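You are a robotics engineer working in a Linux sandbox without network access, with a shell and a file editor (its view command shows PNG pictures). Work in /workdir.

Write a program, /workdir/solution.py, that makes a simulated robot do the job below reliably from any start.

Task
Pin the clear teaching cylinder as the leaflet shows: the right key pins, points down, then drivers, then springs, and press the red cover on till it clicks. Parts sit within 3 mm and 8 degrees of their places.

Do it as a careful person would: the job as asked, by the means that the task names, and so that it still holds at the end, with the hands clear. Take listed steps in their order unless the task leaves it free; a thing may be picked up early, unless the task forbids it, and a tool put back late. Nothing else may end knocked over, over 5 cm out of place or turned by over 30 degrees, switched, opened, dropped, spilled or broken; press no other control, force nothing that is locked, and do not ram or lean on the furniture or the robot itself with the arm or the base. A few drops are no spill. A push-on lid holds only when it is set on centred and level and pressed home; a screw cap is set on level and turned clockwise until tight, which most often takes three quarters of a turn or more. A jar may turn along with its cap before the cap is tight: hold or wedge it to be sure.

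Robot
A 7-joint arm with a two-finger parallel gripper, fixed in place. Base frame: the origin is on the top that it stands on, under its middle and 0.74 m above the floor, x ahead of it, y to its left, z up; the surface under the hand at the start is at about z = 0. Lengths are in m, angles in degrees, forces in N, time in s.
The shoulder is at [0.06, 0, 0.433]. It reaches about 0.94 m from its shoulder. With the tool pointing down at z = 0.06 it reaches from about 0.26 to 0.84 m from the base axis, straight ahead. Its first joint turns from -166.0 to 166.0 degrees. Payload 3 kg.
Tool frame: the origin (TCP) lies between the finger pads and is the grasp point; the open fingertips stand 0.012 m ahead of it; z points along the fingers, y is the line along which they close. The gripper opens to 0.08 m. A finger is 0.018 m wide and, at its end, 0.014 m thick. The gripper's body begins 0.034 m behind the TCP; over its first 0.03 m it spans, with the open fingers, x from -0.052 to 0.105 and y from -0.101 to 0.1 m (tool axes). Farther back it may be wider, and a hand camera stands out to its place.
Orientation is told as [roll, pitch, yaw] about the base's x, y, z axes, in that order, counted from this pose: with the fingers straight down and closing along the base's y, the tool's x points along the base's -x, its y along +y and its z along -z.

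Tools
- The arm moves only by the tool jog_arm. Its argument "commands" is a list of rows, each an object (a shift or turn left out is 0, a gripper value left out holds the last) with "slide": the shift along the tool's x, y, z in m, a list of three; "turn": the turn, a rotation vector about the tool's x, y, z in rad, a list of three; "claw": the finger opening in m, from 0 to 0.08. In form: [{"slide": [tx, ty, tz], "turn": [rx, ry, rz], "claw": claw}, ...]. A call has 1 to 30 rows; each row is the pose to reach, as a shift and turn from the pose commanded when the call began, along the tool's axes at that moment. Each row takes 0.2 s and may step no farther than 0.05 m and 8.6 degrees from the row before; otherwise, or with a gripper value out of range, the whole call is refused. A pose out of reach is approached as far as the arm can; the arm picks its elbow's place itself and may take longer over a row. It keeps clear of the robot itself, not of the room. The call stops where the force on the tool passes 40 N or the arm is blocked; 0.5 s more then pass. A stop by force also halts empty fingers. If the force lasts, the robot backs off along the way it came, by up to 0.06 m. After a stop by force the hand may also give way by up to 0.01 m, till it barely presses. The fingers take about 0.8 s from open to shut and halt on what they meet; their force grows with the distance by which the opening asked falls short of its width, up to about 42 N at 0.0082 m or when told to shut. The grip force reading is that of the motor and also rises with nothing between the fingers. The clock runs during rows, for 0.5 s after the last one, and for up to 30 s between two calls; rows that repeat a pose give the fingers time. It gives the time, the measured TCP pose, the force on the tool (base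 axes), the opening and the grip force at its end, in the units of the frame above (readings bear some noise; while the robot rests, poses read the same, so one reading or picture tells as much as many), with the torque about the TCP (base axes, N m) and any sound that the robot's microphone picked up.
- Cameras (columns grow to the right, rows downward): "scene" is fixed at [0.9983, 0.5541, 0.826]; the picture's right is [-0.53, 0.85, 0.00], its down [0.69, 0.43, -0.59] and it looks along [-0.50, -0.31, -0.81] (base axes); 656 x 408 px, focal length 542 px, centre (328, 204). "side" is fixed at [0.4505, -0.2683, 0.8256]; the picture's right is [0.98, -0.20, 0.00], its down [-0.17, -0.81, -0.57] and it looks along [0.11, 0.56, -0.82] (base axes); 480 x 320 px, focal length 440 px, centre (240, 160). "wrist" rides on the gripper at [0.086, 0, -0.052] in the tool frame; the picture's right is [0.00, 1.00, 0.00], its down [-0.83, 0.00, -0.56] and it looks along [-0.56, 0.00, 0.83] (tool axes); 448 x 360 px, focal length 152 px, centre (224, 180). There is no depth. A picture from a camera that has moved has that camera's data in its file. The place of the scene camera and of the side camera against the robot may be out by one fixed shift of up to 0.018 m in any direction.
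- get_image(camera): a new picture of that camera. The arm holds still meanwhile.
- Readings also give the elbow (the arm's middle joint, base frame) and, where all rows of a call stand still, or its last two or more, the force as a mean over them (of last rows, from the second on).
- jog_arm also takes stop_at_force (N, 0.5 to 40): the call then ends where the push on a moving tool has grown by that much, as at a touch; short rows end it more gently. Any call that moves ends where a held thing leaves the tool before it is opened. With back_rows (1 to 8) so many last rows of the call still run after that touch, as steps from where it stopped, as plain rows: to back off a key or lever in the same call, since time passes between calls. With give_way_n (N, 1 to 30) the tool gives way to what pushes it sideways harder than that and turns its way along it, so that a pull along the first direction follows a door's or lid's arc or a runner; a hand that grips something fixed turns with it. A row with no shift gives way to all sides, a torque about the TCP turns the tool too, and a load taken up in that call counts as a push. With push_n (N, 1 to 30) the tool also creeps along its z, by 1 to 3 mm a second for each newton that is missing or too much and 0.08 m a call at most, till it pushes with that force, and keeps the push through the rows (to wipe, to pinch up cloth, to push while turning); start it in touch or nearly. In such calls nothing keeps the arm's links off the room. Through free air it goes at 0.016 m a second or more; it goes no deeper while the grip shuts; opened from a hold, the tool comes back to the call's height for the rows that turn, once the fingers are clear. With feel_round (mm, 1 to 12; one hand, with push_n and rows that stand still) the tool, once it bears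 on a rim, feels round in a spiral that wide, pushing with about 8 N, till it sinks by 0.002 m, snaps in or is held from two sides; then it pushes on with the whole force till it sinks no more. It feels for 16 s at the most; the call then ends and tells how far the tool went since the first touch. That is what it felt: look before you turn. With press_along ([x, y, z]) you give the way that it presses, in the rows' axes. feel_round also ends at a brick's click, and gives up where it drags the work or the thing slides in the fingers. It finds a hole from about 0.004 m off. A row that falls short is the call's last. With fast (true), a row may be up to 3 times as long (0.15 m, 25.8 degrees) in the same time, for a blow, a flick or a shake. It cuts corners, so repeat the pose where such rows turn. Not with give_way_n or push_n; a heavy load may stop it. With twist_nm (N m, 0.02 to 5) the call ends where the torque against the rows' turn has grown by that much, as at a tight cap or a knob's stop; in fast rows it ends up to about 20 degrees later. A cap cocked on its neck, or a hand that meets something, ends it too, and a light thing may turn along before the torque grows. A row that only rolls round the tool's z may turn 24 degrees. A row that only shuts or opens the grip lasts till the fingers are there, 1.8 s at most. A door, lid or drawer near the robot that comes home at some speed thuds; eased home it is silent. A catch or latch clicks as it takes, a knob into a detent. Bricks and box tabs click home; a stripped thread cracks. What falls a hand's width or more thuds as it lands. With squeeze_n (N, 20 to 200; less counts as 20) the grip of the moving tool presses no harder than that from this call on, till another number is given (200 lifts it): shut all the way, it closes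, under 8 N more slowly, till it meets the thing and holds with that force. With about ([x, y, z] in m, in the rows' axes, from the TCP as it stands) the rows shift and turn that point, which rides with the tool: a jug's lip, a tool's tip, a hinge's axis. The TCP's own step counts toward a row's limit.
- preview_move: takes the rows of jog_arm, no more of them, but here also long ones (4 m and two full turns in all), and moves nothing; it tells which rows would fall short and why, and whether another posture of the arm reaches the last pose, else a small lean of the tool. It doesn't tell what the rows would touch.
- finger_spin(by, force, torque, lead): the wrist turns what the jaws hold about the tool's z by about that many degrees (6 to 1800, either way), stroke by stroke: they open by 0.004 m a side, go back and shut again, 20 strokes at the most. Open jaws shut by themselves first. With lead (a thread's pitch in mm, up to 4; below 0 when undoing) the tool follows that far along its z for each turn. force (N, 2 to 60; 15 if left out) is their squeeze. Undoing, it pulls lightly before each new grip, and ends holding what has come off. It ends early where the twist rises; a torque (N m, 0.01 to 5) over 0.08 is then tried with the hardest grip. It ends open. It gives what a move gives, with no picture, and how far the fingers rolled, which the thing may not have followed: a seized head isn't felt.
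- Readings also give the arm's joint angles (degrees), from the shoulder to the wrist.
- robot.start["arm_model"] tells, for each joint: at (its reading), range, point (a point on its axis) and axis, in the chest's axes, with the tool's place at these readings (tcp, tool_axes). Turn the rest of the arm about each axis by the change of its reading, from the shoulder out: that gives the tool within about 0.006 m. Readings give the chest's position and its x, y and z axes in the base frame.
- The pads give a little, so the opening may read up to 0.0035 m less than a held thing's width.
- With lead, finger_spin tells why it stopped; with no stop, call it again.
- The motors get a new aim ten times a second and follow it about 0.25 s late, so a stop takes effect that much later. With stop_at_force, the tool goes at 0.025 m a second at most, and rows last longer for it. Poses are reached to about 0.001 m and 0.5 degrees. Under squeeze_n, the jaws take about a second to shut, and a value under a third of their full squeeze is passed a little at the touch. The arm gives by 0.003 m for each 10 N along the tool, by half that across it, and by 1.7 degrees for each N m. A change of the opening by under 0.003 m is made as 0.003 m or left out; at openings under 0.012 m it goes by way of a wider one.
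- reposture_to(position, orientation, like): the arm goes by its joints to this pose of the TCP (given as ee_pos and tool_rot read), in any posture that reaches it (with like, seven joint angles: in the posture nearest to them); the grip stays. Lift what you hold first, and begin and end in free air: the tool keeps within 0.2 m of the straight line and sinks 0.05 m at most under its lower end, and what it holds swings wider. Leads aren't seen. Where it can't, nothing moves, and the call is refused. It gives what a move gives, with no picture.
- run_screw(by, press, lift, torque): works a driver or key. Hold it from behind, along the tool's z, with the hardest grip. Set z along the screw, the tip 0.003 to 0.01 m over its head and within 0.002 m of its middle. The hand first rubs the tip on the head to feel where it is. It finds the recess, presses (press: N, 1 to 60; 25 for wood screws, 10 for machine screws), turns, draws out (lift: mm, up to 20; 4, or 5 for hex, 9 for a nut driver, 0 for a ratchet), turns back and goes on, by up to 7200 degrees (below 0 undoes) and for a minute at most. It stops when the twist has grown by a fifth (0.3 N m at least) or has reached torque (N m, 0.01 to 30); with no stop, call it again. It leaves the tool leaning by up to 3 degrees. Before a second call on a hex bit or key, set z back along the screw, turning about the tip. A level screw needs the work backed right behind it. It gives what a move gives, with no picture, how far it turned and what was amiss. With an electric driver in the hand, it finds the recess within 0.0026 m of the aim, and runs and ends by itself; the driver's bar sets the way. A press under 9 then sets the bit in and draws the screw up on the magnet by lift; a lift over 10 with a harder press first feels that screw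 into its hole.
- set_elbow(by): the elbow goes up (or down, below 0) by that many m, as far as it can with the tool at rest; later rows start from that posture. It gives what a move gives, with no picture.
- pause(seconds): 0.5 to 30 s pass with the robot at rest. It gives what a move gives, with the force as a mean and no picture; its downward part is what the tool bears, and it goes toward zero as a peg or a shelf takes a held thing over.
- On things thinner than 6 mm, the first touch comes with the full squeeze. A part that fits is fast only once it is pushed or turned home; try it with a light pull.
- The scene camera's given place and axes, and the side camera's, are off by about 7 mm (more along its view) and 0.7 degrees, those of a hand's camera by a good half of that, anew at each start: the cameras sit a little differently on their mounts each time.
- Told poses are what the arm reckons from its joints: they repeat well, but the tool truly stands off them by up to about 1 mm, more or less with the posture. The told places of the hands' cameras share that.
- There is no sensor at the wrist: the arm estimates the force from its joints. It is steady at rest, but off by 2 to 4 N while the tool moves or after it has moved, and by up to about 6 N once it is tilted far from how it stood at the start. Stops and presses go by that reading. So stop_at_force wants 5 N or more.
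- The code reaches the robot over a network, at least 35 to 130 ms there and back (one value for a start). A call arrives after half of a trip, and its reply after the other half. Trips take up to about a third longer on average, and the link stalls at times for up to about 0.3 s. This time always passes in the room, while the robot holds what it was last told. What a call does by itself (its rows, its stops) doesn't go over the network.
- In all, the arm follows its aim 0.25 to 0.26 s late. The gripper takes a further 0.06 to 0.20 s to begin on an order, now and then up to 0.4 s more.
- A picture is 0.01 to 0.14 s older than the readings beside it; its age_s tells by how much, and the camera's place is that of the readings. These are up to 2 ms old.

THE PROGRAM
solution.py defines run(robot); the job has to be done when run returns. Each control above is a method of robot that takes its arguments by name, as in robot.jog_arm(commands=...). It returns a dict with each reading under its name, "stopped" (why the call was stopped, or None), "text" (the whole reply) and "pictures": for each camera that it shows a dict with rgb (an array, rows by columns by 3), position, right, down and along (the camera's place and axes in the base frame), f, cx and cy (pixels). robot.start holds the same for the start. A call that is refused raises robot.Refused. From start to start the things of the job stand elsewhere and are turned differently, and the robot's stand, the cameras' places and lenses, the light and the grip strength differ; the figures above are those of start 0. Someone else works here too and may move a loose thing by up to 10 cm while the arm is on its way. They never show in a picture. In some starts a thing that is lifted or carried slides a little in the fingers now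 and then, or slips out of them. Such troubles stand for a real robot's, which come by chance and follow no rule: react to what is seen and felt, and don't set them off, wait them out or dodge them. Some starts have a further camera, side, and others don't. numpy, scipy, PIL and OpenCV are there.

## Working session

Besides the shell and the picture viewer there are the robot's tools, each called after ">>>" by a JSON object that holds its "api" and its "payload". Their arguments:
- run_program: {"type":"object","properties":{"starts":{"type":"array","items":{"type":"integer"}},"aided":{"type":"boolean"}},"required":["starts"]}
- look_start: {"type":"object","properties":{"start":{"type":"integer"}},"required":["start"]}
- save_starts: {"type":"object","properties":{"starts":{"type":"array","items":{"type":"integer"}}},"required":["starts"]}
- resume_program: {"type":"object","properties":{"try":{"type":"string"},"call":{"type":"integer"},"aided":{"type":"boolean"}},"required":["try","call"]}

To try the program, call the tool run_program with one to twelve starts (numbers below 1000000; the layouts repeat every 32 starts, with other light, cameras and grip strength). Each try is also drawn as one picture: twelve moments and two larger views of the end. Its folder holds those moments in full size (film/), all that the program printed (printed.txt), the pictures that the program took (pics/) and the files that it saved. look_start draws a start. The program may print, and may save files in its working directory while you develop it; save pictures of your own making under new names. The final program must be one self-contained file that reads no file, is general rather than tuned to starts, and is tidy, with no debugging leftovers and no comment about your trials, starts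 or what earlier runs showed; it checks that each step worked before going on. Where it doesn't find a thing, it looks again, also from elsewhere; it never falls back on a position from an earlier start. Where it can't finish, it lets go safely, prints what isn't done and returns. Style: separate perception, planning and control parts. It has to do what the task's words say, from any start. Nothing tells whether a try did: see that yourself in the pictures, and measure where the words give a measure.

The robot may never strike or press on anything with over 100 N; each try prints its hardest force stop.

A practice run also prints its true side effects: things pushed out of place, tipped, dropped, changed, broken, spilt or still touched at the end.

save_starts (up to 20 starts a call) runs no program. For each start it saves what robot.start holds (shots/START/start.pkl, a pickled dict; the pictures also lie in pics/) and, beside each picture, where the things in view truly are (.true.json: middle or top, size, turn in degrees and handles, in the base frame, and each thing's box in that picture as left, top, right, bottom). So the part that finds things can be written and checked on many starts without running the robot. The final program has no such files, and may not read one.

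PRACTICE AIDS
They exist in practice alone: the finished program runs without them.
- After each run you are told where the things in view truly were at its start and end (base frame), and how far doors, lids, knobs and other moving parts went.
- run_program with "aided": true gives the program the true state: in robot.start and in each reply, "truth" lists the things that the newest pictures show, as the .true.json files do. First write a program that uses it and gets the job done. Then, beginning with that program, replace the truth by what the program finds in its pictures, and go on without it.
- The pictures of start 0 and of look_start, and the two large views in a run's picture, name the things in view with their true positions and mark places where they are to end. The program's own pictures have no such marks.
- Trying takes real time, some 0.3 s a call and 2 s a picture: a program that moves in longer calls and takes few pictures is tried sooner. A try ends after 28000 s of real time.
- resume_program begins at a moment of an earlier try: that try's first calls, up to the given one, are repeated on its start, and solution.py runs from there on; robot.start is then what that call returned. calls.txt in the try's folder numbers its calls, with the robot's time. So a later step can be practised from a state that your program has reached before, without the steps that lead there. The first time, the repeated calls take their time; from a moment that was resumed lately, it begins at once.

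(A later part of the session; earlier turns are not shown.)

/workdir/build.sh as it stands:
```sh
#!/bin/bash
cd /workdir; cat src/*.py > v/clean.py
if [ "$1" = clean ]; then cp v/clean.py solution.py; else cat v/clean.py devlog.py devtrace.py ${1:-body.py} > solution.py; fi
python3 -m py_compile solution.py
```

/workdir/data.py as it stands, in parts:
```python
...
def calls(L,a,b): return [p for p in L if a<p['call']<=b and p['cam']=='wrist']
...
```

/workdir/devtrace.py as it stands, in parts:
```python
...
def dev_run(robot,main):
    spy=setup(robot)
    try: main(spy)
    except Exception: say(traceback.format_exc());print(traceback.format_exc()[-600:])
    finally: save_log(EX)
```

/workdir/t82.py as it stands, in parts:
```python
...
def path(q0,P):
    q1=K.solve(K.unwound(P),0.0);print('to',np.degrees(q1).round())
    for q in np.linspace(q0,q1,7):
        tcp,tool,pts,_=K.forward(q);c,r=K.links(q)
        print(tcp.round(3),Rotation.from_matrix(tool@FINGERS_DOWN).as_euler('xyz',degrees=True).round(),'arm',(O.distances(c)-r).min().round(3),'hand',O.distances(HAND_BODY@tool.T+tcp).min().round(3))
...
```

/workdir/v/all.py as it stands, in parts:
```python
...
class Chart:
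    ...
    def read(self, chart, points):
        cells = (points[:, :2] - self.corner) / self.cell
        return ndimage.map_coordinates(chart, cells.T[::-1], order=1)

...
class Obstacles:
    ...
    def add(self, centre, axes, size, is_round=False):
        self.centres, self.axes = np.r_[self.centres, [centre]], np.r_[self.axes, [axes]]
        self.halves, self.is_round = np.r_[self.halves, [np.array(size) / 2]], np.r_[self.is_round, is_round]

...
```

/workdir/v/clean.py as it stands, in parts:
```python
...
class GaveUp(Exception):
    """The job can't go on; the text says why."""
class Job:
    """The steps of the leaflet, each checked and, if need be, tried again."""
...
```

```bash
cd /workdir; cut -c1-360 runs/052_start29/out.txt | grep -v "check_cyl\|let_go\|tour #"; grep -n "fetch/[bl]\|fetch/move" runs/052_start29/spy.txt | cut -c1-220 | head
```

```text
  circle_cylinder #2-17 F(558.2 -218.6 0.0) [] -> [4]
 find_cylinder #1-17 -> [4]
 survey #46-46 [14] -> None F(561.0 -213.6 -0.4) S(817.2 -259.8 7.3|-0.1 -0.0 74.3) 1 2 orange(486.8 -322.2 13.5 0.51) pink(596.9 -372.1 22.5 0.29) spring_168(664.3 -271.1 7.0 0.56) spring_23(672.5 -249.9 7.0 0.51)
prepare #1-46 -> None
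  approach #46-56 roll[spring_168(664.3 -271.1 7.0 0.56) P(661.9 -261.4 30.4|168 -20 0) g0] spring_168(664.3 -271.1 7.0 0.56) -> roll[spring_168(667.0 -271.5 7.0 0.56) P(664.6 -261.8 30.4|168 -20 0) g0] err [ 1.9  0.1 -0.7] pin sp
  bear_down #57-58 -> True P(665.0 -262.1 28.1|168 -20 0) [-0.2, -0.9, 10.9] None
  bear_down #58-59 -> True P(658.0 -296.0 28.0|168 -20 -0) [-1.2, 2.2, 9.5] None
 fetch #46-60 spring 3 -> None
 survey #89-89 [10] -> None F(561.0 -213.6 -0.4) S(816.5 -259.7 8.3|0.1 0.1 74.2) 1 2 orange(487.8 -322.0 13.5 0.47) pink(596.4 -370.9 22.5 0.30) spring_26(666.6 -242.7 7.0 0.53) spring_168(660.3 -284.7 7.0 0.53)
  approach #89-99 opt[spring_-12(660.3 -284.7 7.0 0.53) P(669.0 -286.6 16.5|-12 22 0) g28] spring_168(660.3 -284.7 7.0 0.53) -> opt[spring_-14(660.9 -284.3 7.0 0.83) P(669.5 -286.3 16.5|-14 22 0) g28] err [ 0.  -0.3  0. ] pin sp
  take #99-101 opt[spring_-14(660.9 -284.3 7.0 0.83) P(669.5 -286.3 16.5|-14 22 0) g28] -> spring_180^-22(4.9 -0.0 13.0 0.83)
 fetch #89-102 spring 3 -> spring_180^-22(4.9 -0.0 13.0 0.83)
 insert #102-112 spring_180^-22(4.9 -0.0 13.0 0.83) 3 -> True
 is_in #112-113 spring 3 -> True
fill #46-113 spring 3 -> None
  approach #113-122 pinch[spring_26(666.6 -242.7 7.0 0.53) P(666.2 -242.8 19.0|19 33 0) g33] spring_26(666.6 -242.7 7.0 0.53) -> pinch[spring_25(667.1 -242.8 7.0 0.73) P(666.7 -242.9 19.0|18 33 0) g33] err [-0.1  0.2 -0.1] pin sp
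  take #122-124 pinch[spring_25(667.1 -242.8 7.0 0.73) P(666.7 -242.9 19.0|18 33 0) g33] -> spring_180^-33(-7.4 -0.0 10.1 0.73)
  lay_down #125-131 spring_180^-33(-7.4 -0.0 10.1 0.73) -> True
  approach #131-138 opt[spring_-72(291.0 -211.7 7.0 0.73) P(294.2 -221.6 17.0|-72 37 0) g28] spring_-72(291.0 -211.7 7.0 0.73) -> opt[spring_-72(290.3 -211.3 7.0 0.79) P(293.5 -221.2 17.0|-72 37 0) g28] err [0.4 0.5 0.3] pin sp
  take #138-140 opt[spring_-72(290.3 -211.3 7.0 0.79) P(293.5 -221.2 17.0|-72 37 0) g28] -> spring_180^-37(2.2 -0.0 14.7 0.79)
 fetch #113-141 spring 4 -> spring_180^-37(2.2 -0.0 14.7 0.79)
  lower #150-151 P(602.9 -224.3 143.9|90 -53 0) -> False P(602.9 -224.7 151.9|89 -53 0) [1.2, -0.4, 2.5] 
  bear_down #151-152 -> False P(602.8 -226.5 142.3|89 -53 0) [0.8, -0.3, 3.2] it sank and bears again, or is held from two sides
 insert #141-154 spring_180^-37(2.2 -0.0 14.7 0.79) 4 -> True
 is_in #154-155 spring 4 -> True
fill #113-155 spring 4 -> None
stand_clear #155-157 -> None
57:57 jog fill/fetch/lower/move 808.2 [0.6647, -0.2614, 0.0326] [0.1, -19.9, 168.2] [2.9, -2.0, 2.9] 0.0 [-23.6, 66.8, 1.6, 70.2, -5.9, 62.7, -187.3] {'stop_at_force': 8}
58:58 jog fill/fetch/bear_down 810.3 [0.665, -0.2621, 0.0281] [0.1, -19.8, 168.2] [-0.2, -0.9, 10.9] 0.0 [-23.7, 67.6, 1.6, 69.5, -5.9, 62.5, -187.3] {'push_n': 8}
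59:59 jog fill/fetch/bear_down 812.1 [0.658, -0.296, 0.028] [-0.5, -20.0, 168.0] [-1.2, 2.2, 9.5] 0.0 [-26.3, 69.5, 1.4, 65.7, -6.0, 64.6, -189.9] {'push_n': 8}
60:60 jog fill/fetch/move 813.1 [0.6567, -0.2962, 0.0599] [-0.3, -20.1, 167.9] [0.9, -1.2, 1.6] 0.0 [-26.5, 64.7, 1.7, 69.7, -6.3, 65.4, -189.7] 
102:102 jog fill/fetch/lift/move 896.1 [0.6696, -0.2866, 0.18] [0.1, 22.0, -13.8] [1.7, -1.4, 1.2] 0.0126 [-24.4, 54.0, 0.5, 70.2, -4.2, 77.5, -8.6] 
125:125 jog fill/fetch/lift/move 930.4 [0.6672, -0.2423, 0.18] [0.0, 33.0, 17.9] [1.5, -0.8, 1.5] 0.0129 [-6.6, 55.5, -14.6, 70.9, -6.6, 81.9, -33.3] 
126:126 jog fill/fetch/lay_down/travel/move 939.2 [0.2911, -0.2088, 0.1805] [-0.1, 30.1, -72.5] [0.8, -0.4, 1.8] 0.0129 [-13.5, 8.7, -32.4, 152.6, 22.5, 50.3, 6.6] 
127:127 rep fill/fetch/lay_down/travel 941.0 [0.2914, -0.2086, 0.1804] [-0.3, 30.1, -72.9] [1.0, 0.2, 0.9] 0.0129 [-46.1, 7.3, -1.0, 152.9, 16.7, 48.7, 11.4] {'position': [0.29109970548192543, -0.20879950296547956, 0.180
128:128 jog fill/fetch/lay_down/travel/move 942.6 [0.2906, -0.2103, 0.055] [0.1, 29.9, -71.8] [0.4, -0.8, 3.1] 0.0129 [-50.1, 31.7, 3.8, 146.3, 20.6, 31.0, 5.1] 
129:129 jog fill/fetch/lay_down/lower/move 946.1 [0.2902, -0.2103, 0.0211] [0.1, 30.0, -71.8] [0.1, -0.8, 2.8] 0.0129 [-50.6, 38.3, 4.3, 143.2, 21.4, 27.5, 3.8] {'stop_at_force': 6}
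```

```bash
cd /workdir; python3 - <<'E'
import glob,collections,os,re
D=collections.defaultdict(list);used=set()
for d in sorted(glob.glob('runs/*')):
    r,s=re.match(r'runs/(\d+)_start(\d+)',d).groups();s=int(s);used.add(s)
    if int(r)<24 or not os.path.exists(d+'/printed.txt'): continue
    t=open(d+'/printed.txt').read();n=len(open(d+'/calls.txt').readlines())
    if 'Done:' in t or 'Stopped' in t: D[s%32].append('%s/%d:%s%d'%(r,s,'' if 'Done:' in t else 'FAIL',n))
for k in range(32): print(k,*D[k])
print(sorted(used))
E
cat rep.py
```

```text
0 025/32:345
1 024/1:354 036/33:435 043/97:377
2 037/34:FAIL812 043/98:448
3 036/35:358 047/131:367
4 024/4:544 043/100:448 047/132:513
5 037/37:449 043/101:380 047/133:379
6 025/70:348
7 037/39:490 043/103:349
8
9 036/41:353 047/137:372
10 037/42:355
11 024/11:390 036/75:364 047/139:366
12 024/12:337 037/44:390
13 036/77:373 047/141:372
14 037/46:349
15 036/47:519 043/111:358
16 025/48:378 047/144:385
17 025/49:FAIL18 036/49:536 037/81:465 043/113:358
18 025/50:454 037/82:459
19 025/51:FAIL1121 036/51:345
20 025/52:340
21 025/53:396 043/117:FAIL821 047/149:411
22 048/22:509 051/22:366
23 048/23:485
24 048/24:FAIL481 049/24:FAIL465 051/24:373
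25 048/25:354
26 048/26:356
27 048/27:598 051/27:372
28 048/28:390
29 048/29:988 051/29:FAIL1396
30 048/30:401
31 048/31:354
[0, 1, 2, 3, 4, 5, 7, 8, 9, 10, 11, 12, 13, 14, 15, 16, 17, 20, 21, 22, 23, 24, 25, 26, 27, 28, 29, 30, 31, 32, 33, 34, 35, 37, 38, 39, 41, 42, 44, 46, 47, 48, 49, 50, 51, 52, 53, 70, 75, 77, 81, 82, 97, 98, 100, 101, 103, 111, 113, 117, 131, 132, 133, 137, 139, 141, 144, 149]
import sys,re,glob
# compact report of a run: rep.py 012 [start]
for d in sorted(glob.glob(f'runs/{sys.argv[1]}_start'+(sys.argv[2] if sys.argv[2:] else '*'))):
    o=open(d+'/out.txt').read().split('\n');sp=open(d+'/spy.txt').read().split('\n')
    c=lambda r:sum(bool(re.search(r,l)) for l in o)
    print(d[5:],'fill',c(r'^fill'),'feel',c('bear_down'),'survey',c(r'^ *survey'),'appNone',c('approach .*-> None'),'pickNone',c('take .*-> None'),'insF',c('insert .*-> False'),'isinF',c('is_in .*-> False'),'travelF',c('travel .*-> False'),'moveF',c(' move .*-> False'),'elbow',sum(' set ' in l[:9] for l in sp),'heard',[(l.split()[0],re.findall(r'heard: (\w+)',l)[0]) for l in sp if 'heard' in l],'hard',re.findall(r'(\d+), the hardest at (\d+)',''.join(sp))[-1:],'left',[l.split()[0] for l in sp if re.search('slid|slip|left the|leaves',l)],[l for l in o if 'Error' in l or 'GaveUp:' in l])
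```

```bash
cd /workdir; cat > body_x.py <<'E'
main=run
_survey=Job.survey;CNT=[0]
def survey(self,shots):
    CNT[0]+=1
    if CNT[0]>11: raise GaveUp('dev limit')
    return _survey(self,shots)
Job.survey=survey
def run(robot): CNT[0]=0;dev_run(robot,main)
E
rm -rf src_052; cp -r src src_052; ./build.sh body_x.py; awk 'length>120' v/clean.py
```

```text
(no output)
```

>>> {"api": "run_program", "payload": {"starts": [168,160,166,180,162,170,174,178,179,189,184,183], "aided": true}}

```text
start 168: the program ran to its end; ended at 1376 s after 746 calls; force stops 0; side effects: pin driver0 on the floor; picture: runs/053_start168/film.png
truly, at the start (base frame, m): green key pin middle [0.616, 0.237, 0.018], turned 43.0 degrees; brass driver pin middle [0.432, 0.024, 0.015], turned 24.0 degrees; pin spring middle [0.718, 0.177, 0.012], turned -20.0 degrees; red key pin middle [0.552, 0.177, 0.015], turned 43.0 degrees; brass driver pin middle [0.415, 0.063, 0.015], turned 24.0 degrees; pin spring middle [0.698, 0.313, 0.016], turned 45.0 degrees; purple key pin middle [0.65, 0.106, 0.017], turned 96.0 degrees; brass driver pin middle [0.399, 0.101, 0.015], turned 24.0 degrees; pin spring middle [0.668, 0.343, 0.016], turned 45.0 degrees; yellow key pin middle [0.584, 0.207, 0.017], turned 43.0 degrees; brass driver pin middle [0.382, 0.14, 0.015], turned 24.0 degrees; pin spring middle [0.479, 0.365, 0.012], turned 144.0 degrees; blue key pin middle [0.561, 0.024, 0.016], turned -117.0 degrees; brass driver pin middle [0.365, 0.178, 0.015], turned 24.0 degrees; pin spring middle [0.511, 0.449, 0.012], turned -169.0 degrees; red spring cover middle [0.653, 0.513, 0.008], turned -7.0 degrees
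truly, at the end (base frame, m): green key pin middle [0.487, 0.253, 0.067], turned 43.0 degrees; brass driver pin middle [0.734, -0.259, -0.733], turned -125.0 degrees; pin spring middle [0.718, 0.177, 0.012], turned -20.0 degrees; red key pin middle [0.501, 0.268, 0.07], turned 59.0 degrees; brass driver pin middle [0.487, 0.254, 0.092], turned 131.0 degrees; pin spring middle [0.698, 0.313, 0.016], turned 45.0 degrees; purple key pin middle [0.516, 0.282, 0.064], turned -173.0 degrees; brass driver pin middle [0.517, 0.283, 0.092], turned 114.0 degrees; pin spring middle [0.668, 0.343, 0.016], turned 45.0 degrees; yellow key pin middle [0.531, 0.297, 0.069], turned 53.0 degrees; brass driver pin middle [0.531, 0.297, 0.092], turned 77.0 degrees; pin spring middle [0.479, 0.365, 0.012], turned 144.0 degrees; blue key pin middle [0.546, 0.312, 0.066], turned 174.0 degrees; brass driver pin middle [0.501, 0.268, 0.092], turned 104.0 degrees; pin spring middle [0.511, 0.449, 0.012], turned -169.0 degrees; red spring cover middle [0.653, 0.513, 0.008], turned -7.0 degrees
Stopped: no driver could be put into chamber 5. Not done: driver in chamber 5, spring in chamber 1, spring in chamber 2, spring in chamber 3, spring in chamber 4, spring in chamber 5, the cover.

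start 160: the program ran to its end; ended at 535 s after 347 calls; force stops 4, the hardest at 40 N; side effects: none; picture: runs/053_start160/film.png
truly, at the start (base frame, m): green key pin middle [0.558, 0.313, 0.018], turned 45.0 degrees; brass driver pin middle [0.33, 0.094, 0.015], turned 20.0 degrees; pin spring middle [0.684, 0.303, 0.012], turned 45.0 degrees; red key pin middle [0.496, 0.251, 0.015], turned 45.0 degrees; brass driver pin middle [0.316, 0.133, 0.015], turned 20.0 degrees; pin spring middle [0.637, 0.242, 0.012], turned 179.0 degrees; purple key pin middle [0.53, 0.118, 0.017], turned 90.0 degrees; brass driver pin middle [0.302, 0.173, 0.015], turned 20.0 degrees; pin spring middle [0.594, 0.425, 0.016], turned 42.0 degrees; yellow key pin middle [0.527, 0.282, 0.017], turned 45.0 degrees; brass driver pin middle [0.288, 0.212, 0.015], turned 20.0 degrees; pin spring middle [0.563, 0.393, 0.012], turned -92.0 degrees; blue key pin middle [0.562, 0.153, 0.016], turned -22.0 degrees; brass driver pin middle [0.273, 0.252, 0.015], turned 20.0 degrees; pin spring middle [0.485, 0.511, 0.012], turned -103.0 degrees; red spring cover middle [0.629, 0.53, 0.008], turned 116.0 degrees
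truly, at the end (base frame, m): green key pin middle [0.415, 0.323, 0.067], turned 45.0 degrees; brass driver pin middle [0.43, 0.337, 0.092], turned 129.0 degrees; pin spring middle [0.415, 0.322, 0.115], turned 125.0 degrees; red key pin middle [0.43, 0.338, 0.07], turned 55.0 degrees; brass driver pin middle [0.474, 0.383, 0.092], turned 94.0 degrees; pin spring middle [0.43, 0.338, 0.115], turned 143.0 degrees; purple key pin middle [0.445, 0.352, 0.064], turned -178.0 degrees; brass driver pin middle [0.445, 0.352, 0.092], turned 101.0 degrees; pin spring middle [0.445, 0.352, 0.115], turned 115.0 degrees; yellow key pin middle [0.46, 0.368, 0.069], turned 50.0 degrees; brass driver pin middle [0.459, 0.368, 0.092], turned 68.0 degrees; pin spring middle [0.474, 0.383, 0.115], turned -8.0 degrees; blue key pin middle [0.475, 0.382, 0.066], turned 65.0 degrees; brass driver pin middle [0.416, 0.322, 0.092], turned -16.0 degrees; pin spring middle [0.46, 0.368, 0.115], turned -81.0 degrees; red spring cover middle [0.445, 0.353, 0.128], turned 45.0 degrees
Done: the key pins, drivers and springs are in, and the cover has clicked.

start 166: the program ran to its end; ended at 864 s after 492 calls; force stops 0; side effects: none; picture: runs/053_start166/film.png
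truly, at the start (base frame, m): green key pin middle [0.57, -0.211, 0.018], turned 0.0 degrees; brass driver pin middle [0.361, -0.299, 0.011], turned -8.0 degrees; pin spring middle [0.799, -0.168, 0.012], turned 115.0 degrees; red key pin middle [0.482, -0.211, 0.015], turned 0.0 degrees; brass driver pin middle [0.338, -0.172, 0.015], turned 8.0 degrees; pin spring middle [0.63, -0.257, 0.012], turned 4.0 degrees; purple key pin middle [0.619, -0.313, 0.017], turned 109.0 degrees; brass driver pin middle [0.332, -0.13, 0.015], turned 8.0 degrees; pin spring middle [0.665, -0.18, 0.016], turned 0.0 degrees; yellow key pin middle [0.526, -0.211, 0.017], turned 0.0 degrees; brass driver pin middle [0.326, -0.088, 0.015], turned 8.0 degrees; pin spring middle [0.714, -0.139, 0.007], turned 99.0 degrees; blue key pin middle [0.403, -0.325, 0.016], turned 78.0 degrees; brass driver pin middle [0.321, -0.047, 0.015], turned 8.0 degrees; pin spring middle [0.654, -0.038, 0.012], turned 67.0 degrees; red spring cover middle [0.782, -0.055, 0.008], turned 72.0 degrees
truly, at the end (base frame, m): green key pin middle [0.472, -0.115, 0.067], turned 10.0 degrees; brass driver pin middle [0.556, -0.115, 0.092], turned -122.0 degrees; pin spring middle [0.513, -0.115, 0.115], turned -170.0 degrees; red key pin middle [0.492, -0.115, 0.07], turned 2.0 degrees; brass driver pin middle [0.472, -0.115, 0.092], turned 98.0 degrees; pin spring middle [0.556, -0.115, 0.115], turned 95.0 degrees; purple key pin middle [0.513, -0.115, 0.064], turned -165.0 degrees; brass driver pin middle [0.492, -0.115, 0.092], turned -48.0 degrees; pin spring middle [0.534, -0.116, 0.115], turned 75.0 degrees; yellow key pin middle [0.534, -0.115, 0.069], turned 0.0 degrees; brass driver pin middle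 [0.534, -0.115, 0.092], turned -21.0 degrees; pin spring middle [0.472, -0.115, 0.115], turned -165.0 degrees; blue key pin middle [0.556, -0.115, 0.066], turned 12.0 degrees; brass driver pin middle [0.513, -0.115, 0.092], turned 104.0 degrees; pin spring middle [0.493, -0.115, 0.115], turned 157.0 degrees; red spring cover middle [0.514, -0.115, 0.129], turned 0.0 degrees
Done: the key pins, drivers and springs are in, and the cover has clicked.

start 180: the program ran to its end; ended at 555 s after 347 calls; force stops 0; side effects: none; picture: runs/053_start180/film.png
truly, at the start (base frame, m): green key pin middle [0.483, 0.271, 0.018], turned -179.0 degrees; brass driver pin middle [0.731, 0.254, 0.015], turned 171.0 degrees; pin spring middle [0.365, 0.362, 0.007], turned 177.0 degrees; red key pin middle [0.571, 0.271, 0.015], turned -179.0 degrees; brass driver pin middle [0.725, 0.212, 0.015], turned 171.0 degrees; pin spring middle [0.267, 0.2, 0.012], turned 171.0 degrees; purple key pin middle [0.526, 0.36, 0.017], turned 99.0 degrees; brass driver pin middle [0.719, 0.171, 0.015], turned 171.0 degrees; pin spring middle [0.385, 0.23, 0.016], turned 180.0 degrees; yellow key pin middle [0.527, 0.271, 0.017], turned -179.0 degrees; brass driver pin middle [0.712, 0.129, 0.015], turned 171.0 degrees; pin spring middle [0.36, 0.061, 0.012], turned -108.0 degrees; blue key pin middle [0.689, 0.309, 0.016], turned -61.0 degrees; brass driver pin middle [0.706, 0.088, 0.015], turned 171.0 degrees; pin spring middle [0.466, 0.016, 0.012], turned 94.0 degrees; red spring cover middle [0.243, 0.319, 0.008], turned -113.0 degrees
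truly, at the end (base frame, m): green key pin middle [0.577, 0.165, 0.067], turned 173.0 degrees; brass driver pin middle [0.556, 0.164, 0.092], turned -113.0 degrees; pin spring middle [0.577, 0.165, 0.115], turned 103.0 degrees; red key pin middle [0.556, 0.165, 0.07], turned -22.0 degrees; brass driver pin middle [0.577, 0.165, 0.092], turned -169.0 degrees; pin spring middle [0.514, 0.165, 0.115], turned -162.0 degrees; purple key pin middle [0.535, 0.165, 0.064], turned 119.0 degrees; brass driver pin middle [0.493, 0.165, 0.092], turned -136.0 degrees; pin spring middle [0.535, 0.165, 0.115], turned 165.0 degrees; yellow key pin middle [0.514, 0.165, 0.069], turned -7.0 degrees; brass driver pin middle [0.514, 0.165, 0.092], turned 83.0 degrees; pin spring middle [0.556, 0.164, 0.115], turned -54.0 degrees; blue key pin middle [0.493, 0.165, 0.066], turned -34.0 degrees; brass driver pin middle [0.535, 0.165, 0.092], turned 167.0 degrees; pin spring middle [0.493, 0.165, 0.115], turned 73.0 degrees; red spring cover middle [0.535, 0.165, 0.129], turned 180.0 degrees
Done: the key pins, drivers and springs are in, and the cover has clicked.

start 162: the program ran to its end; ended at 648 s after 393 calls; force stops 1, the hardest at 40 N; side effects: none; picture: runs/053_start162/film.png
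truly, at the start (base frame, m): green key pin middle [0.273, 0.566, 0.018], turned 90.0 degrees; brass driver pin middle [0.319, 0.278, 0.015], turned 86.0 degrees; pin spring middle [0.275, 0.663, 0.016], turned 85.0 degrees; red key pin middle [0.273, 0.478, 0.015], turned 90.0 degrees; brass driver pin middle [0.277, 0.282, 0.015], turned 86.0 degrees; pin spring middle [0.273, 0.615, 0.012], turned 157.0 degrees; purple key pin middle [0.37, 0.559, 0.017], turned -106.0 degrees; brass driver pin middle [0.235, 0.285, 0.015], turned 86.0 degrees; pin spring middle [0.192, 0.67, 0.016], turned 85.0 degrees; yellow key pin middle [0.273, 0.522, 0.017], turned 90.0 degrees; brass driver pin middle [0.193, 0.288, 0.015], turned 86.0 degrees; pin spring middle [0.15, 0.673, 0.016], turned 85.0 degrees; blue key pin middle [0.308, 0.377, 0.016], turned 43.0 degrees; brass driver pin middle [0.045, 0.327, 0.011], turned 170.0 degrees; pin spring middle [0.065, 0.481, 0.012], turned 120.0 degrees; red spring cover middle [0.159, 0.764, 0.008], turned 149.0 degrees
truly, at the end (base frame, m): green key pin middle [0.165, 0.47, 0.067], turned 91.0 degrees; brass driver pin middle [0.164, 0.533, 0.092], turned 8.0 degrees; pin spring middle [0.164, 0.491, 0.115], turned 168.0 degrees; red key pin middle [0.165, 0.491, 0.07], turned 104.0 degrees; brass driver pin middle [0.165, 0.491, 0.092], turned -171.0 degrees; pin spring middle [0.164, 0.554, 0.115], turned 79.0 degrees; purple key pin middle [0.165, 0.511, 0.064], turned -15.0 degrees; brass driver pin middle [0.165, 0.47, 0.092], turned 175.0 degrees; pin spring middle [0.165, 0.469, 0.115], turned 145.0 degrees; yellow key pin middle [0.164, 0.533, 0.069], turned 102.0 degrees; brass driver pin middle [0.165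, 0.512, 0.092], turned 169.0 degrees; pin spring middle [0.165, 0.512, 0.115], turned 131.0 degrees; blue key pin middle [0.164, 0.553, 0.066], turned 147.0 degrees; brass driver pin middle [0.164, 0.553, 0.092], turned 147.0 degrees; red spring cover middle [0.164, 0.512, 0.129], turned 91.0 degrees; teaching cylinder middle [0.165, 0.491, 0.064], turned 91.0 degrees
Done: the key pins, drivers and springs are in, and the cover has clicked.

start 170: the program ran to its end; ended at 612 s after 365 calls; force stops 1, the hardest at 40 N; side effects: none; picture: runs/053_start170/film.png
truly, at the start (base frame, m): green key pin middle [0.572, 0.249, 0.018], turned 41.0 degrees; brass driver pin middle [0.369, 0.057, 0.015], turned 48.0 degrees; pin spring middle [0.765, 0.284, 0.012], turned 122.0 degrees; red key pin middle [0.505, 0.192, 0.015], turned 41.0 degrees; brass driver pin middle [0.338, 0.085, 0.015], turned 48.0 degrees; pin spring middle [0.577, 0.345, 0.016], turned 46.0 degrees; purple key pin middle [0.629, 0.156, 0.017], turned 178.0 degrees; brass driver pin middle [0.307, 0.113, 0.015], turned 48.0 degrees; pin spring middle [0.547, 0.375, 0.016], turned 46.0 degrees; yellow key pin middle [0.539, 0.221, 0.017], turned 41.0 degrees; brass driver pin middle [0.276, 0.141, 0.015], turned 48.0 degrees; pin spring middle [0.517, 0.404, 0.016], turned 46.0 degrees; blue key pin middle [0.538, 0.055, 0.016], turned 83.0 degrees; brass driver pin middle [0.375, 0.139, 0.011], turned 96.0 degrees; pin spring middle [0.48, 0.487, 0.007], turned -167.0 degrees; red spring cover middle [0.694, 0.354, 0.008], turned 151.0 degrees
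truly, at the end (base frame, m): green key pin middle [0.415, 0.253, 0.067], turned 48.0 degrees; brass driver pin middle [0.459, 0.298, 0.092], turned 150.0 degrees; pin spring middle [0.43, 0.268, 0.115], turned -171.0 degrees; red key pin middle [0.429, 0.268, 0.07], turned 34.0 degrees; brass driver pin middle [0.43, 0.268, 0.092], turned 146.0 degrees; purple key pin middle [0.445, 0.282, 0.064], turned -93.0 degrees; brass driver pin middle [0.414, 0.253, 0.092], turned 151.0 degrees; yellow key pin middle [0.459, 0.298, 0.069], turned 37.0 degrees; brass driver pin middle [0.474, 0.313, 0.092], turned 151.0 degrees; blue key pin middle [0.474, 0.313, 0.066], turned -174.0 degrees; brass driver pin middle [0.444, 0.283, 0.092], turned 166.0 degrees; red spring cover middle [0.444, 0.283, 0.128], turned -135.0 degrees; teaching cylinder middle [0.43, 0.268, 0.064], turned 45.0 degrees; orange key pin middle [0.472, 0.163, 0.014], turned 41.0 degrees; spring rack middle [0.547, 0.374, 0.006], turned 46.0 degrees; numbered pin rack middle [0.541, 0.184, 0.006], turned 41.0 degrees
Done: the key pins, drivers and springs are in, and the cover has clicked.

start 174: the program ran to its end; ended at 625 s after 380 calls; force stops 2, the hardest at 40 N; side effects: none; picture: runs/053_start174/film.png
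truly, at the start (base frame, m): green key pin middle [0.566, 0.269, 0.018], turned 47.0 degrees; brass driver pin middle [0.424, 0.046, 0.015], turned 44.0 degrees; pin spring middle [0.725, 0.237, 0.012], turned -34.0 degrees; red key pin middle [0.507, 0.204, 0.015], turned 47.0 degrees; brass driver pin middle [0.395, 0.077, 0.015], turned 44.0 degrees; pin spring middle [0.685, 0.305, 0.012], turned -168.0 degrees; purple key pin middle [0.607, 0.126, 0.017], turned 116.0 degrees; brass driver pin middle [0.366, 0.107, 0.015], turned 44.0 degrees; pin spring middle [0.598, 0.343, 0.016], turned 45.0 degrees; yellow key pin middle [0.537, 0.237, 0.017], turned 47.0 degrees; brass driver pin middle [0.337, 0.137, 0.015], turned 44.0 degrees; pin spring middle [0.568, 0.373, 0.016], turned 45.0 degrees; blue key pin middle [0.549, 0.082, 0.016], turned 50.0 degrees; brass driver pin middle [0.242, 0.241, 0.011], turned -15.0 degrees; pin spring middle [0.507, 0.441, 0.007], turned -149.0 degrees; red spring cover middle [0.707, 0.368, 0.008], turned 123.0 degrees
truly, at the end (base frame, m): green key pin middle [0.414, 0.252, 0.067], turned 64.0 degrees; brass driver pin middle [0.475, 0.311, 0.092], turned 143.0 degrees; pin spring middle [0.444, 0.281, 0.115], turned 57.0 degrees; red key pin middle [0.429, 0.267, 0.07], turned 56.0 degrees; brass driver pin middle [0.395, 0.076, 0.015], turned 44.0 degrees; pin spring middle [0.474, 0.311, 0.115], turned -79.0 degrees; purple key pin middle [0.445, 0.282, 0.064], turned -148.0 degrees; brass driver pin middle [0.445, 0.282, 0.092], turned 132.0 degrees; pin spring middle [0.414, 0.252, 0.115], turned 120.0 degrees; yellow key pin middle [0.459, 0.297, 0.069], turned 51.0 degrees; brass driver pin middle [0.414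, 0.252, 0.092], turned 161.0 degrees; pin spring middle [0.429, 0.267, 0.093], turned -25.0 degrees; blue key pin middle [0.474, 0.311, 0.066], turned 141.0 degrees; brass driver pin middle [0.459, 0.296, 0.092], turned 77.0 degrees; pin spring middle [0.459, 0.297, 0.115], turned -159.0 degrees; red spring cover middle [0.445, 0.282, 0.129], turned 45.0 degrees
Done: the key pins, drivers and springs are in, and the cover has clicked.

start 178: the program ran to its end; ended at 577 s after 353 calls; force stops 0; side effects: none; picture: runs/053_start178/film.png
truly, at the start (base frame, m): green key pin middle [0.629, 0.245, 0.014], turned -45.0 degrees; brass driver pin middle [0.4, 0.0, 0.015], turned 32.0 degrees; pin spring middle [0.702, 0.194, 0.012], turned 41.0 degrees; red key pin middle [0.531, 0.145, 0.015], turned 45.0 degrees; brass driver pin middle [0.378, 0.035, 0.015], turned 32.0 degrees; pin spring middle [0.663, 0.278, 0.016], turned 45.0 degrees; purple key pin middle [0.472, 0.073, 0.017], turned -17.0 degrees; brass driver pin middle [0.356, 0.071, 0.015], turned 32.0 degrees; pin spring middle [0.633, 0.308, 0.016], turned 45.0 degrees; yellow key pin middle [0.562, 0.176, 0.017], turned 45.0 degrees; brass driver pin middle [0.334, 0.106, 0.015], turned 32.0 degrees; pin spring middle [0.603, 0.337, 0.016], turned 45.0 degrees; blue key pin middle [0.647, 0.092, 0.016], turned 24.0 degrees; brass driver pin middle [0.341, 0.276, 0.011], turned 148.0 degrees; pin spring middle [0.5, 0.401, 0.012], turned -66.0 degrees; red spring cover middle [0.723, 0.388, 0.008], turned 177.0 degrees
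truly, at the end (base frame, m): green key pin middle [0.451, 0.217, 0.067], turned -121.0 degrees; brass driver pin middle [0.51, 0.277, 0.092], turned -44.0 degrees; pin spring middle [0.481, 0.247, 0.115], turned 123.0 degrees; red key pin middle [0.465, 0.233, 0.07], turned 55.0 degrees; brass driver pin middle [0.466, 0.233, 0.092], turned 117.0 degrees; purple key pin middle [0.481, 0.248, 0.064], turned 52.0 degrees; brass driver pin middle [0.481, 0.248, 0.092], turned 129.0 degrees; pin spring middle [0.496, 0.263, 0.115], turned 120.0 degrees; yellow key pin middle [0.495, 0.262, 0.069], turned 46.0 degrees; brass driver pin middle [0.495, 0.262, 0.092], turned -15.0 degrees; pin spring middle [0.51, 0.278, 0.115], turned -31.0 degrees; blue key pin middle [0.51, 0.277, 0.066], turned 126.0 degrees; brass driver pin middle [0.451, 0.217, 0.092], turned 168.0 degrees; pin spring middle [0.45, 0.218, 0.115], turned -58.0 degrees; red spring cover middle [0.48, 0.247, 0.128], turned -135.0 degrees; teaching cylinder middle [0.466, 0.232, 0.064], turned 45.0 degrees
Done: the key pins, drivers and springs are in, and the cover has clicked.

start 179: the program ran to its end; ended at 657 s after 387 calls; force stops 9, the hardest at 40 N; side effects: none; picture: runs/053_start179/film.png
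truly, at the start (base frame, m): green key pin middle [0.635, 0.247, 0.014], turned -17.0 degrees; brass driver pin middle [0.428, -0.006, 0.015], turned 34.0 degrees; pin spring middle [0.725, 0.338, 0.012], turned -125.0 degrees; red key pin middle [0.485, 0.175, 0.015], turned 45.0 degrees; brass driver pin middle [0.405, 0.029, 0.015], turned 34.0 degrees; pin spring middle [0.623, 0.347, 0.016], turned 43.0 degrees; purple key pin middle [0.657, 0.206, 0.017], turned -107.0 degrees; brass driver pin middle [0.382, 0.064, 0.015], turned 34.0 degrees; pin spring middle [0.594, 0.27, 0.012], turned -103.0 degrees; yellow key pin middle [0.516, 0.206, 0.017], turned 45.0 degrees; brass driver pin middle [0.359, 0.099, 0.015], turned 34.0 degrees; pin spring middle [0.566, 0.409, 0.016], turned 43.0 degrees; blue key pin middle [0.568, 0.089, 0.016], turned -71.0 degrees; brass driver pin middle [0.265, 0.236, 0.011], turned 162.0 degrees; pin spring middle [0.376, 0.37, 0.012], turned -168.0 degrees; red spring cover middle [0.66, 0.501, 0.008], turned 20.0 degrees
truly, at the end (base frame, m): green key pin middle [0.412, 0.25, 0.067], turned 61.0 degrees; brass driver pin middle [0.426, 0.265, 0.092], turned -28.0 degrees; pin spring middle [0.411, 0.25, 0.115], turned -27.0 degrees; red key pin middle [0.426, 0.264, 0.07], turned 56.0 degrees; brass driver pin middle [0.472, 0.307, 0.092], turned -36.0 degrees; pin spring middle [0.442, 0.279, 0.115], turned 117.0 degrees; purple key pin middle [0.442, 0.279, 0.064], turned -9.0 degrees; brass driver pin middle [0.456, 0.293, 0.092], turned 129.0 degrees; pin spring middle [0.457, 0.293, 0.115], turned -180.0 degrees; yellow key pin middle [0.457, 0.293, 0.069], turned 43.0 degrees; brass driver pin middle [0.441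, 0.279, 0.092], turned 124.0 degrees; pin spring middle [0.427, 0.264, 0.115], turned 92.0 degrees; blue key pin middle [0.472, 0.308, 0.066], turned 28.0 degrees; brass driver pin middle [0.411, 0.25, 0.092], turned 129.0 degrees; pin spring middle [0.472, 0.308, 0.115], turned 180.0 degrees; red spring cover middle [0.442, 0.279, 0.128], turned 44.0 degrees
Done: the key pins, drivers and springs are in, and the cover has clicked.

start 189: the program ran to its end; ended at 823 s after 485 calls; force stops 0; side effects: none; picture: runs/053_start189/film.png
truly, at the start (base frame, m): green key pin middle [0.618, -0.321, 0.018], turned 0.0 degrees; brass driver pin middle [0.398, -0.412, 0.015], turned 8.0 degrees; pin spring middle [0.729, -0.439, 0.012], turned 162.0 degrees; red key pin middle [0.53, -0.321, 0.015], turned 0.0 degrees; brass driver pin middle [0.392, -0.37, 0.015], turned 8.0 degrees; pin spring middle [0.711, -0.316, 0.016], turned 2.0 degrees; purple key pin middle [0.609, -0.434, 0.017], turned -24.0 degrees; brass driver pin middle [0.386, -0.329, 0.015], turned 8.0 degrees; pin spring middle [0.665, -0.271, 0.007], turned -103.0 degrees; yellow key pin middle [0.574, -0.321, 0.017], turned 0.0 degrees; brass driver pin middle [0.381, -0.287, 0.015], turned 8.0 degrees; pin spring middle [0.673, -0.25, 0.007], turned -64.0 degrees; blue key pin middle [0.528, -0.427, 0.016], turned 145.0 degrees; brass driver pin middle [0.375, -0.245, 0.015], turned 8.0 degrees; pin spring middle [0.706, -0.19, 0.016], turned 2.0 degrees; red spring cover middle [0.817, -0.26, 0.008], turned 74.0 degrees
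truly, at the end (base frame, m): green key pin middle [0.523, -0.215, 0.067], turned -2.0 degrees; brass driver pin middle [0.523, -0.214, 0.092], turned -58.0 degrees; red key pin middle [0.545, -0.215, 0.07], turned 8.0 degrees; brass driver pin middle [0.608, -0.214, 0.092], turned -51.0 degrees; purple key pin middle [0.565, -0.214, 0.064], turned -105.0 degrees; brass driver pin middle [0.544, -0.215, 0.092], turned 100.0 degrees; yellow key pin middle [0.587, -0.215, 0.069], turned 0.0 degrees; brass driver pin middle [0.565, -0.215, 0.092], turned 98.0 degrees; blue key pin middle [0.607, -0.215, 0.066], turned 71.0 degrees; brass driver pin middle [0.586, -0.215, 0.092], turned -78.0 degrees; red spring cover middle [0.565, -0.215, 0.129], turned 0.0 degrees; teaching cylinder middle [0.544, -0.215, 0.064], turned 0.0 degrees; orange key pin middle [0.486, -0.32, 0.014], turned 0.0 degrees; pink key pin middle [0.596, -0.37, 0.023], turned 0.0 degrees; numbered pin rack middle [0.552, -0.349, 0.006], turned 0.0 degrees; spring rack middle [0.709, -0.274, 0.006], turned 2.0 degrees
Done: the key pins, drivers and springs are in, and the cover has clicked.

start 184: the program ran to its end; ended at 577 s after 352 calls; force stops 2, the hardest at 40 N; side effects: none; picture: runs/053_start184/film.png
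truly, at the start (base frame, m): green key pin middle [0.268, 0.531, 0.018], turned 88.0 degrees; brass driver pin middle [0.291, 0.274, 0.015], turned 109.0 degrees; pin spring middle [0.271, 0.683, 0.012], turned -135.0 degrees; red key pin middle [0.265, 0.443, 0.015], turned 88.0 degrees; brass driver pin middle [0.251, 0.261, 0.015], turned 109.0 degrees; pin spring middle [0.263, 0.603, 0.016], turned 81.0 degrees; purple key pin middle [0.386, 0.553, 0.017], turned 2.0 degrees; brass driver pin middle [0.212, 0.247, 0.015], turned 109.0 degrees; pin spring middle [0.222, 0.609, 0.016], turned 81.0 degrees; yellow key pin middle [0.267, 0.487, 0.017], turned 88.0 degrees; brass driver pin middle [0.172, 0.234, 0.015], turned 109.0 degrees; pin spring middle [0.18, 0.615, 0.016], turned 81.0 degrees; blue key pin middle [0.385, 0.399, 0.016], turned -127.0 degrees; brass driver pin middle [0.132, 0.22, 0.015], turned 109.0 degrees; pin spring middle [0.066, 0.483, 0.012], turned 72.0 degrees; red spring cover middle [0.093, 0.701, 0.008], turned 177.0 degrees
truly, at the end (base frame, m): green key pin middle [0.165, 0.42, 0.067], turned 86.0 degrees; brass driver pin middle [0.165, 0.504, 0.092], turned 34.0 degrees; pin spring middle [0.165, 0.421, 0.115], turned -60.0 degrees; red key pin middle [0.165, 0.441, 0.07], turned 103.0 degrees; brass driver pin middle [0.165, 0.441, 0.092], turned -151.0 degrees; pin spring middle [0.164, 0.441, 0.115], turned 167.0 degrees; purple key pin middle [0.164, 0.462, 0.064], turned 94.0 degrees; brass driver pin middle [0.164, 0.42, 0.092], turned 34.0 degrees; pin spring middle [0.165, 0.462, 0.115], turned 159.0 degrees; yellow key pin middle [0.165, 0.484, 0.069], turned 70.0 degrees; brass driver pin middle [0.165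, 0.463, 0.092], turned -166.0 degrees; pin spring middle [0.165, 0.483, 0.115], turned -2.0 degrees; blue key pin middle [0.165, 0.504, 0.066], turned -32.0 degrees; brass driver pin middle [0.164, 0.483, 0.092], turned -142.0 degrees; pin spring middle [0.164, 0.504, 0.115], turned 75.0 degrees; red spring cover middle [0.165, 0.462, 0.128], turned 90.0 degrees
Done: the key pins, drivers and springs are in, and the cover has clicked.

start 183: the program ran to its end; ended at 670 s after 389 calls; force stops 3, the hardest at 40 N; side effects: none; picture: runs/053_start183/film.png
truly, at the start (base frame, m): green key pin middle [0.67, 0.255, 0.018], turned 40.0 degrees; brass driver pin middle [0.436, 0.166, 0.015], turned 67.0 degrees; pin spring middle [0.808, 0.276, 0.012], turned -156.0 degrees; red key pin middle [0.603, 0.198, 0.015], turned 40.0 degrees; brass driver pin middle [0.397, 0.183, 0.015], turned 67.0 degrees; pin spring middle [0.733, 0.349, 0.016], turned 45.0 degrees; purple key pin middle [0.652, 0.174, 0.021], turned 40.0 degrees; brass driver pin middle [0.359, 0.199, 0.015], turned 67.0 degrees; pin spring middle [0.704, 0.378, 0.016], turned 45.0 degrees; yellow key pin middle [0.637, 0.227, 0.017], turned 40.0 degrees; brass driver pin middle [0.32, 0.216, 0.015], turned 67.0 degrees; pin spring middle [0.674, 0.408, 0.016], turned 45.0 degrees; blue key pin middle [0.482, 0.074, 0.016], turned -157.0 degrees; brass driver pin middle [0.281, 0.233, 0.015], turned 67.0 degrees; pin spring middle [0.567, 0.485, 0.012], turned -90.0 degrees; red spring cover middle [0.741, 0.471, 0.008], turned 109.0 degrees
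truly, at the end (base frame, m): green key pin middle [0.52, 0.286, 0.067], turned 81.0 degrees; brass driver pin middle [0.58, 0.345, 0.092], turned -11.0 degrees; pin spring middle [0.535, 0.301, 0.115], turned 139.0 degrees; red key pin middle [0.536, 0.301, 0.07], turned 78.0 degrees; brass driver pin middle [0.565, 0.33, 0.092], turned 140.0 degrees; pin spring middle [0.55, 0.315, 0.115], turned 121.0 degrees; purple key pin middle [0.55, 0.316, 0.064], turned 128.0 degrees; brass driver pin middle [0.536, 0.301, 0.092], turned 158.0 degrees; pin spring middle [0.58, 0.345, 0.115], turned 116.0 degrees; yellow key pin middle [0.565, 0.33, 0.069], turned 73.0 degrees; brass driver pin middle [0.55, 0.316, 0.092], turned 146.0 degrees; pin spring middle [0.565, 0.33, 0.115], turned -31.0 degrees; blue key pin middle [0.581, 0.345, 0.066], turned -55.0 degrees; brass driver pin middle [0.521, 0.286, 0.092], turned 114.0 degrees; pin spring middle [0.52, 0.286, 0.115], turned -15.0 degrees; red spring cover middle [0.55, 0.316, 0.128], turned -136.0 degrees
Done: the key pins, drivers and springs are in, and the cover has clicked.
```

```bash
cd /workdir; python3 rep.py 053 | cut -c1-330; echo; grep -n "" runs/053_start174/out.txt | grep -v "check_cyl\|let_go\|tour #" | awk -F: '$1>42 && $1<95' | cut -c1-520
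```

```text
053_start160 fill 15 feel 5 survey 1 appNone 0 pickNone 0 insF 0 isinF 0 travelF 0 moveF 0 elbow 0 heard [('341', 'snap')] hard [('4', '40')] left [] []
053_start162 fill 15 feel 5 survey 2 appNone 1 pickNone 0 insF 0 isinF 0 travelF 0 moveF 0 elbow 0 heard [('387', 'snap')] hard [('1', '40')] left [] []
053_start166 fill 15 feel 7 survey 4 appNone 2 pickNone 0 insF 0 isinF 0 travelF 0 moveF 2 elbow 0 heard [('486', 'snap')] hard [] left ['145', '290'] []
053_start168 fill 9 feel 2 survey 11 appNone 0 pickNone 0 insF 0 isinF 10 travelF 0 moveF 1 elbow 0 heard [('222', 'thud'), ('223', 'thud')] hard [] left ['221'] []
053_start170 fill 15 feel 6 survey 1 appNone 0 pickNone 0 insF 0 isinF 0 travelF 0 moveF 0 elbow 0 heard [('359', 'snap')] hard [('1', '40')] left [] []
053_start174 fill 15 feel 6 survey 2 appNone 0 pickNone 0 insF 0 isinF 0 travelF 0 moveF 1 elbow 0 heard [('162', 'thud'), ('374', 'snap')] hard [('2', '40')] left ['162'] []
053_start178 fill 15 feel 4 survey 1 appNone 0 pickNone 0 insF 0 isinF 0 travelF 0 moveF 0 elbow 0 heard [('347', 'snap')] hard [] left [] []
053_start179 fill 15 feel 9 survey 2 appNone 1 pickNone 0 insF 0 isinF 0 travelF 0 moveF 1 elbow 0 heard [('381', 'snap')] hard [('9', '40')] left [] []
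053_start180 fill 15 feel 5 survey 1 appNone 0 pickNone 0 insF 0 isinF 0 travelF 0 moveF 0 elbow 0 heard [('341', 'snap')] hard [] left [] []
053_start183 fill 15 feel 8 survey 1 appNone 1 pickNone 0 insF 0 isinF 0 travelF 0 moveF 1 elbow 0 heard [('383', 'snap')] hard [('3', '40')] left [] []
053_start184 fill 15 feel 7 survey 1 appNone 0 pickNone 0 insF 0 isinF 0 travelF 0 moveF 0 elbow 0 heard [('346', 'snap')] hard [('2', '40')] left [] []
053_start189 fill 15 feel 8 survey 3 appNone 1 pickNone 0 insF 0 isinF 0 travelF 0 moveF 0 elbow 0 heard [('479', 'snap')] hard [] left [] []

43:fill #95-111 yellow 3 -> None
44:  approach #111-119 opt[blue(549.7 81.8 15.5 0.67) P(549.7 81.8 29.0|38 0 0) g28] blue(549.7 81.8 15.5 0.67) -> opt[blue(549.4 81.9 15.5 0.74) P(549.4 81.9 29.0|38 0 0) g28] err [-0.3 -0.3  0.5] blue k
45:  take #119-121 opt[blue(549.4 81.9 15.5 0.74) P(549.4 81.9 29.0|38 0 0) g28] -> blue_0^-90(-0.2 -0.0 12.9 0.74)
46: fetch #111-122 blue 4 -> blue_0^-90(-0.2 -0.0 12.9 0.74)
48: insert #122-130 blue_0^-90(-0.2 -0.0 12.9 0.74) 4 -> True
50: is_in #130-131 blue 4 -> True
51:fill #111-131 blue 4 -> None
52:  approach #131-139 opt[driver(336.9 137.0 15.0 0.54) P(337.3 137.3 26.5|38 7 0) g28] driver(336.9 137.0 15.0 0.54) -> opt[driver(337.0 137.0 15.0 0.54) P(337.4 137.3 26.5|38 7 0) g28] err [ 0. -0.  0.] brass 
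53:  take #139-141 opt[driver(337.0 137.0 15.0 0.54) P(337.4 137.3 26.5|38 7 0) g28] -> driver_0^-83(-0.5 0.0 11.1 0.54)
54: fetch #131-142 driver 0 -> driver_0^-83(-0.5 0.0 11.1 0.54)
56: insert #142-149 driver_0^-83(-0.5 0.0 11.1 0.54) 0 -> True
58: is_in #149-150 driver 0 -> True
59:fill #131-150 driver 0 -> None
60:  approach #150-159 opt[driver(241.8 241.5 11.0 0.53) P(242.3 241.8 22.5|210 -7 0) g28] driver(241.8 241.5 11.0 0.53) -> opt[driver(242.1 241.4 11.0 0.65) P(242.5 241.6 22.5|210 -7 0) g28] err [ 0.3 -0.3 -0. ] brass 
61:  take #159-161 opt[driver(242.1 241.4 11.0 0.65) P(242.5 241.6 22.5|210 -7 0) g28] -> driver_180^-83(1.2 -0.0 10.9 0.65)
62:   move #161-162 P(242.5 241.1 38.0|210 -7 0) P(242.5 241.1 180.0|210 -7 0) -> False P(241.3 240.5 180.3|210 -7 0) [-0.9, 1.1, -0.7] the held thing left the tool
63:  lift #161-162 -> False
64: fetch #150-162 driver 1 -> None
67: survey #190-190 [9] -> None F(445.3 282.3 44.9) S(706.6 367.5 8.4|-0.3 0.0 123.0) 1 2 driver_51(251.1 252.5 7.0 0.51) orange(478.0 172.8 13.5 0.44) driver(365.6 106.9 15.0 0.55) pink(590.0 220.0 22.5 0.30) driver(423.6 46.1 15.0 0.40) spring(597.6 342.8 16.0 0.75) spring(568.1 372.2 16.0 0.70) spring(723.9 236.7 12.0 0.67) spring_120(507.1 441.5 7.0 0.67) spring(685.8 306.8 12.0 0.48)
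68: all_on_table #190-190 driver -> False
70: is_in #190-191 driver 1 -> True
71:fill #150-191 driver 1 -> None
72:  approach #191-198 opt[driver(365.6 106.9 15.0 0.55) P(365.6 106.9 25.5|45 0 0) g28] driver(365.6 106.9 15.0 0.55) -> opt[driver(366.1 107.0 15.0 0.55) P(366.1 107.0 25.5|45 0 0) g28] err [-0.1 -0.   0. ] brass 
73:  take #198-200 opt[driver(366.1 107.0 15.0 0.55) P(366.1 107.0 25.5|45 0 0) g28] -> driver_-180^-90(-0.5 0.0 10.9 0.55)
74: fetch #191-201 driver 2 -> driver_-180^-90(-0.5 0.0 10.9 0.55)
76: insert #201-208 driver_-180^-90(-0.5 0.0 10.9 0.55) 2 -> True
78: is_in #208-209 driver 2 -> True
79:fill #191-209 driver 2 -> None
80:  approach #209-219 opt[driver_51(251.1 252.5 7.0 0.51) P(254.7 257.0 15.9|232 -15 0) g28] driver_51(251.1 252.5 7.0 0.51) -> opt[driver_51(251.3 251.8 7.0 0.65) P(254.9 256.4 15.9|232 -15 0) g28] err [ 0.   0.3 -0. ] brass 
81:  take #219-221 opt[driver_51(251.3 251.8 7.0 0.65) P(254.9 256.4 15.9|232 -15 0) g28] -> driver_0^-15(-3.5 0.0 10.2 0.65)
82: fetch #209-222 driver 3 -> driver_0^-15(-3.5 0.0 10.2 0.65)
84: insert #222-233 driver_0^-15(-3.5 0.0 10.2 0.65) 3 -> True
86: is_in #233-234 driver 3 -> True
87:fill #209-234 driver 3 -> None
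88:  approach #234-242 opt[driver(423.6 46.1 15.0 0.40) P(423.6 46.1 25.5|37 0 0) g28] driver(423.6 46.1 15.0 0.40) -> opt[driver(424.1 46.2 15.0 0.40) P(424.1 46.2 25.5|37 0 0) g28] err [-0.2  0.1  0. ] brass 
89:  take #242-244 opt[driver(424.1 46.2 15.0 0.40) P(424.1 46.2 25.5|37 0 0) g28] -> driver_180^-90(1.0 -0.0 10.8 0.40)
90: fetch #234-245 driver 4 -> driver_180^-90(1.0 -0.0 10.8 0.40)
92: insert #245-252 driver_180^-90(1.0 -0.0 10.8 0.40) 4 -> True
94: is_in #252-253 driver 4 -> True
```

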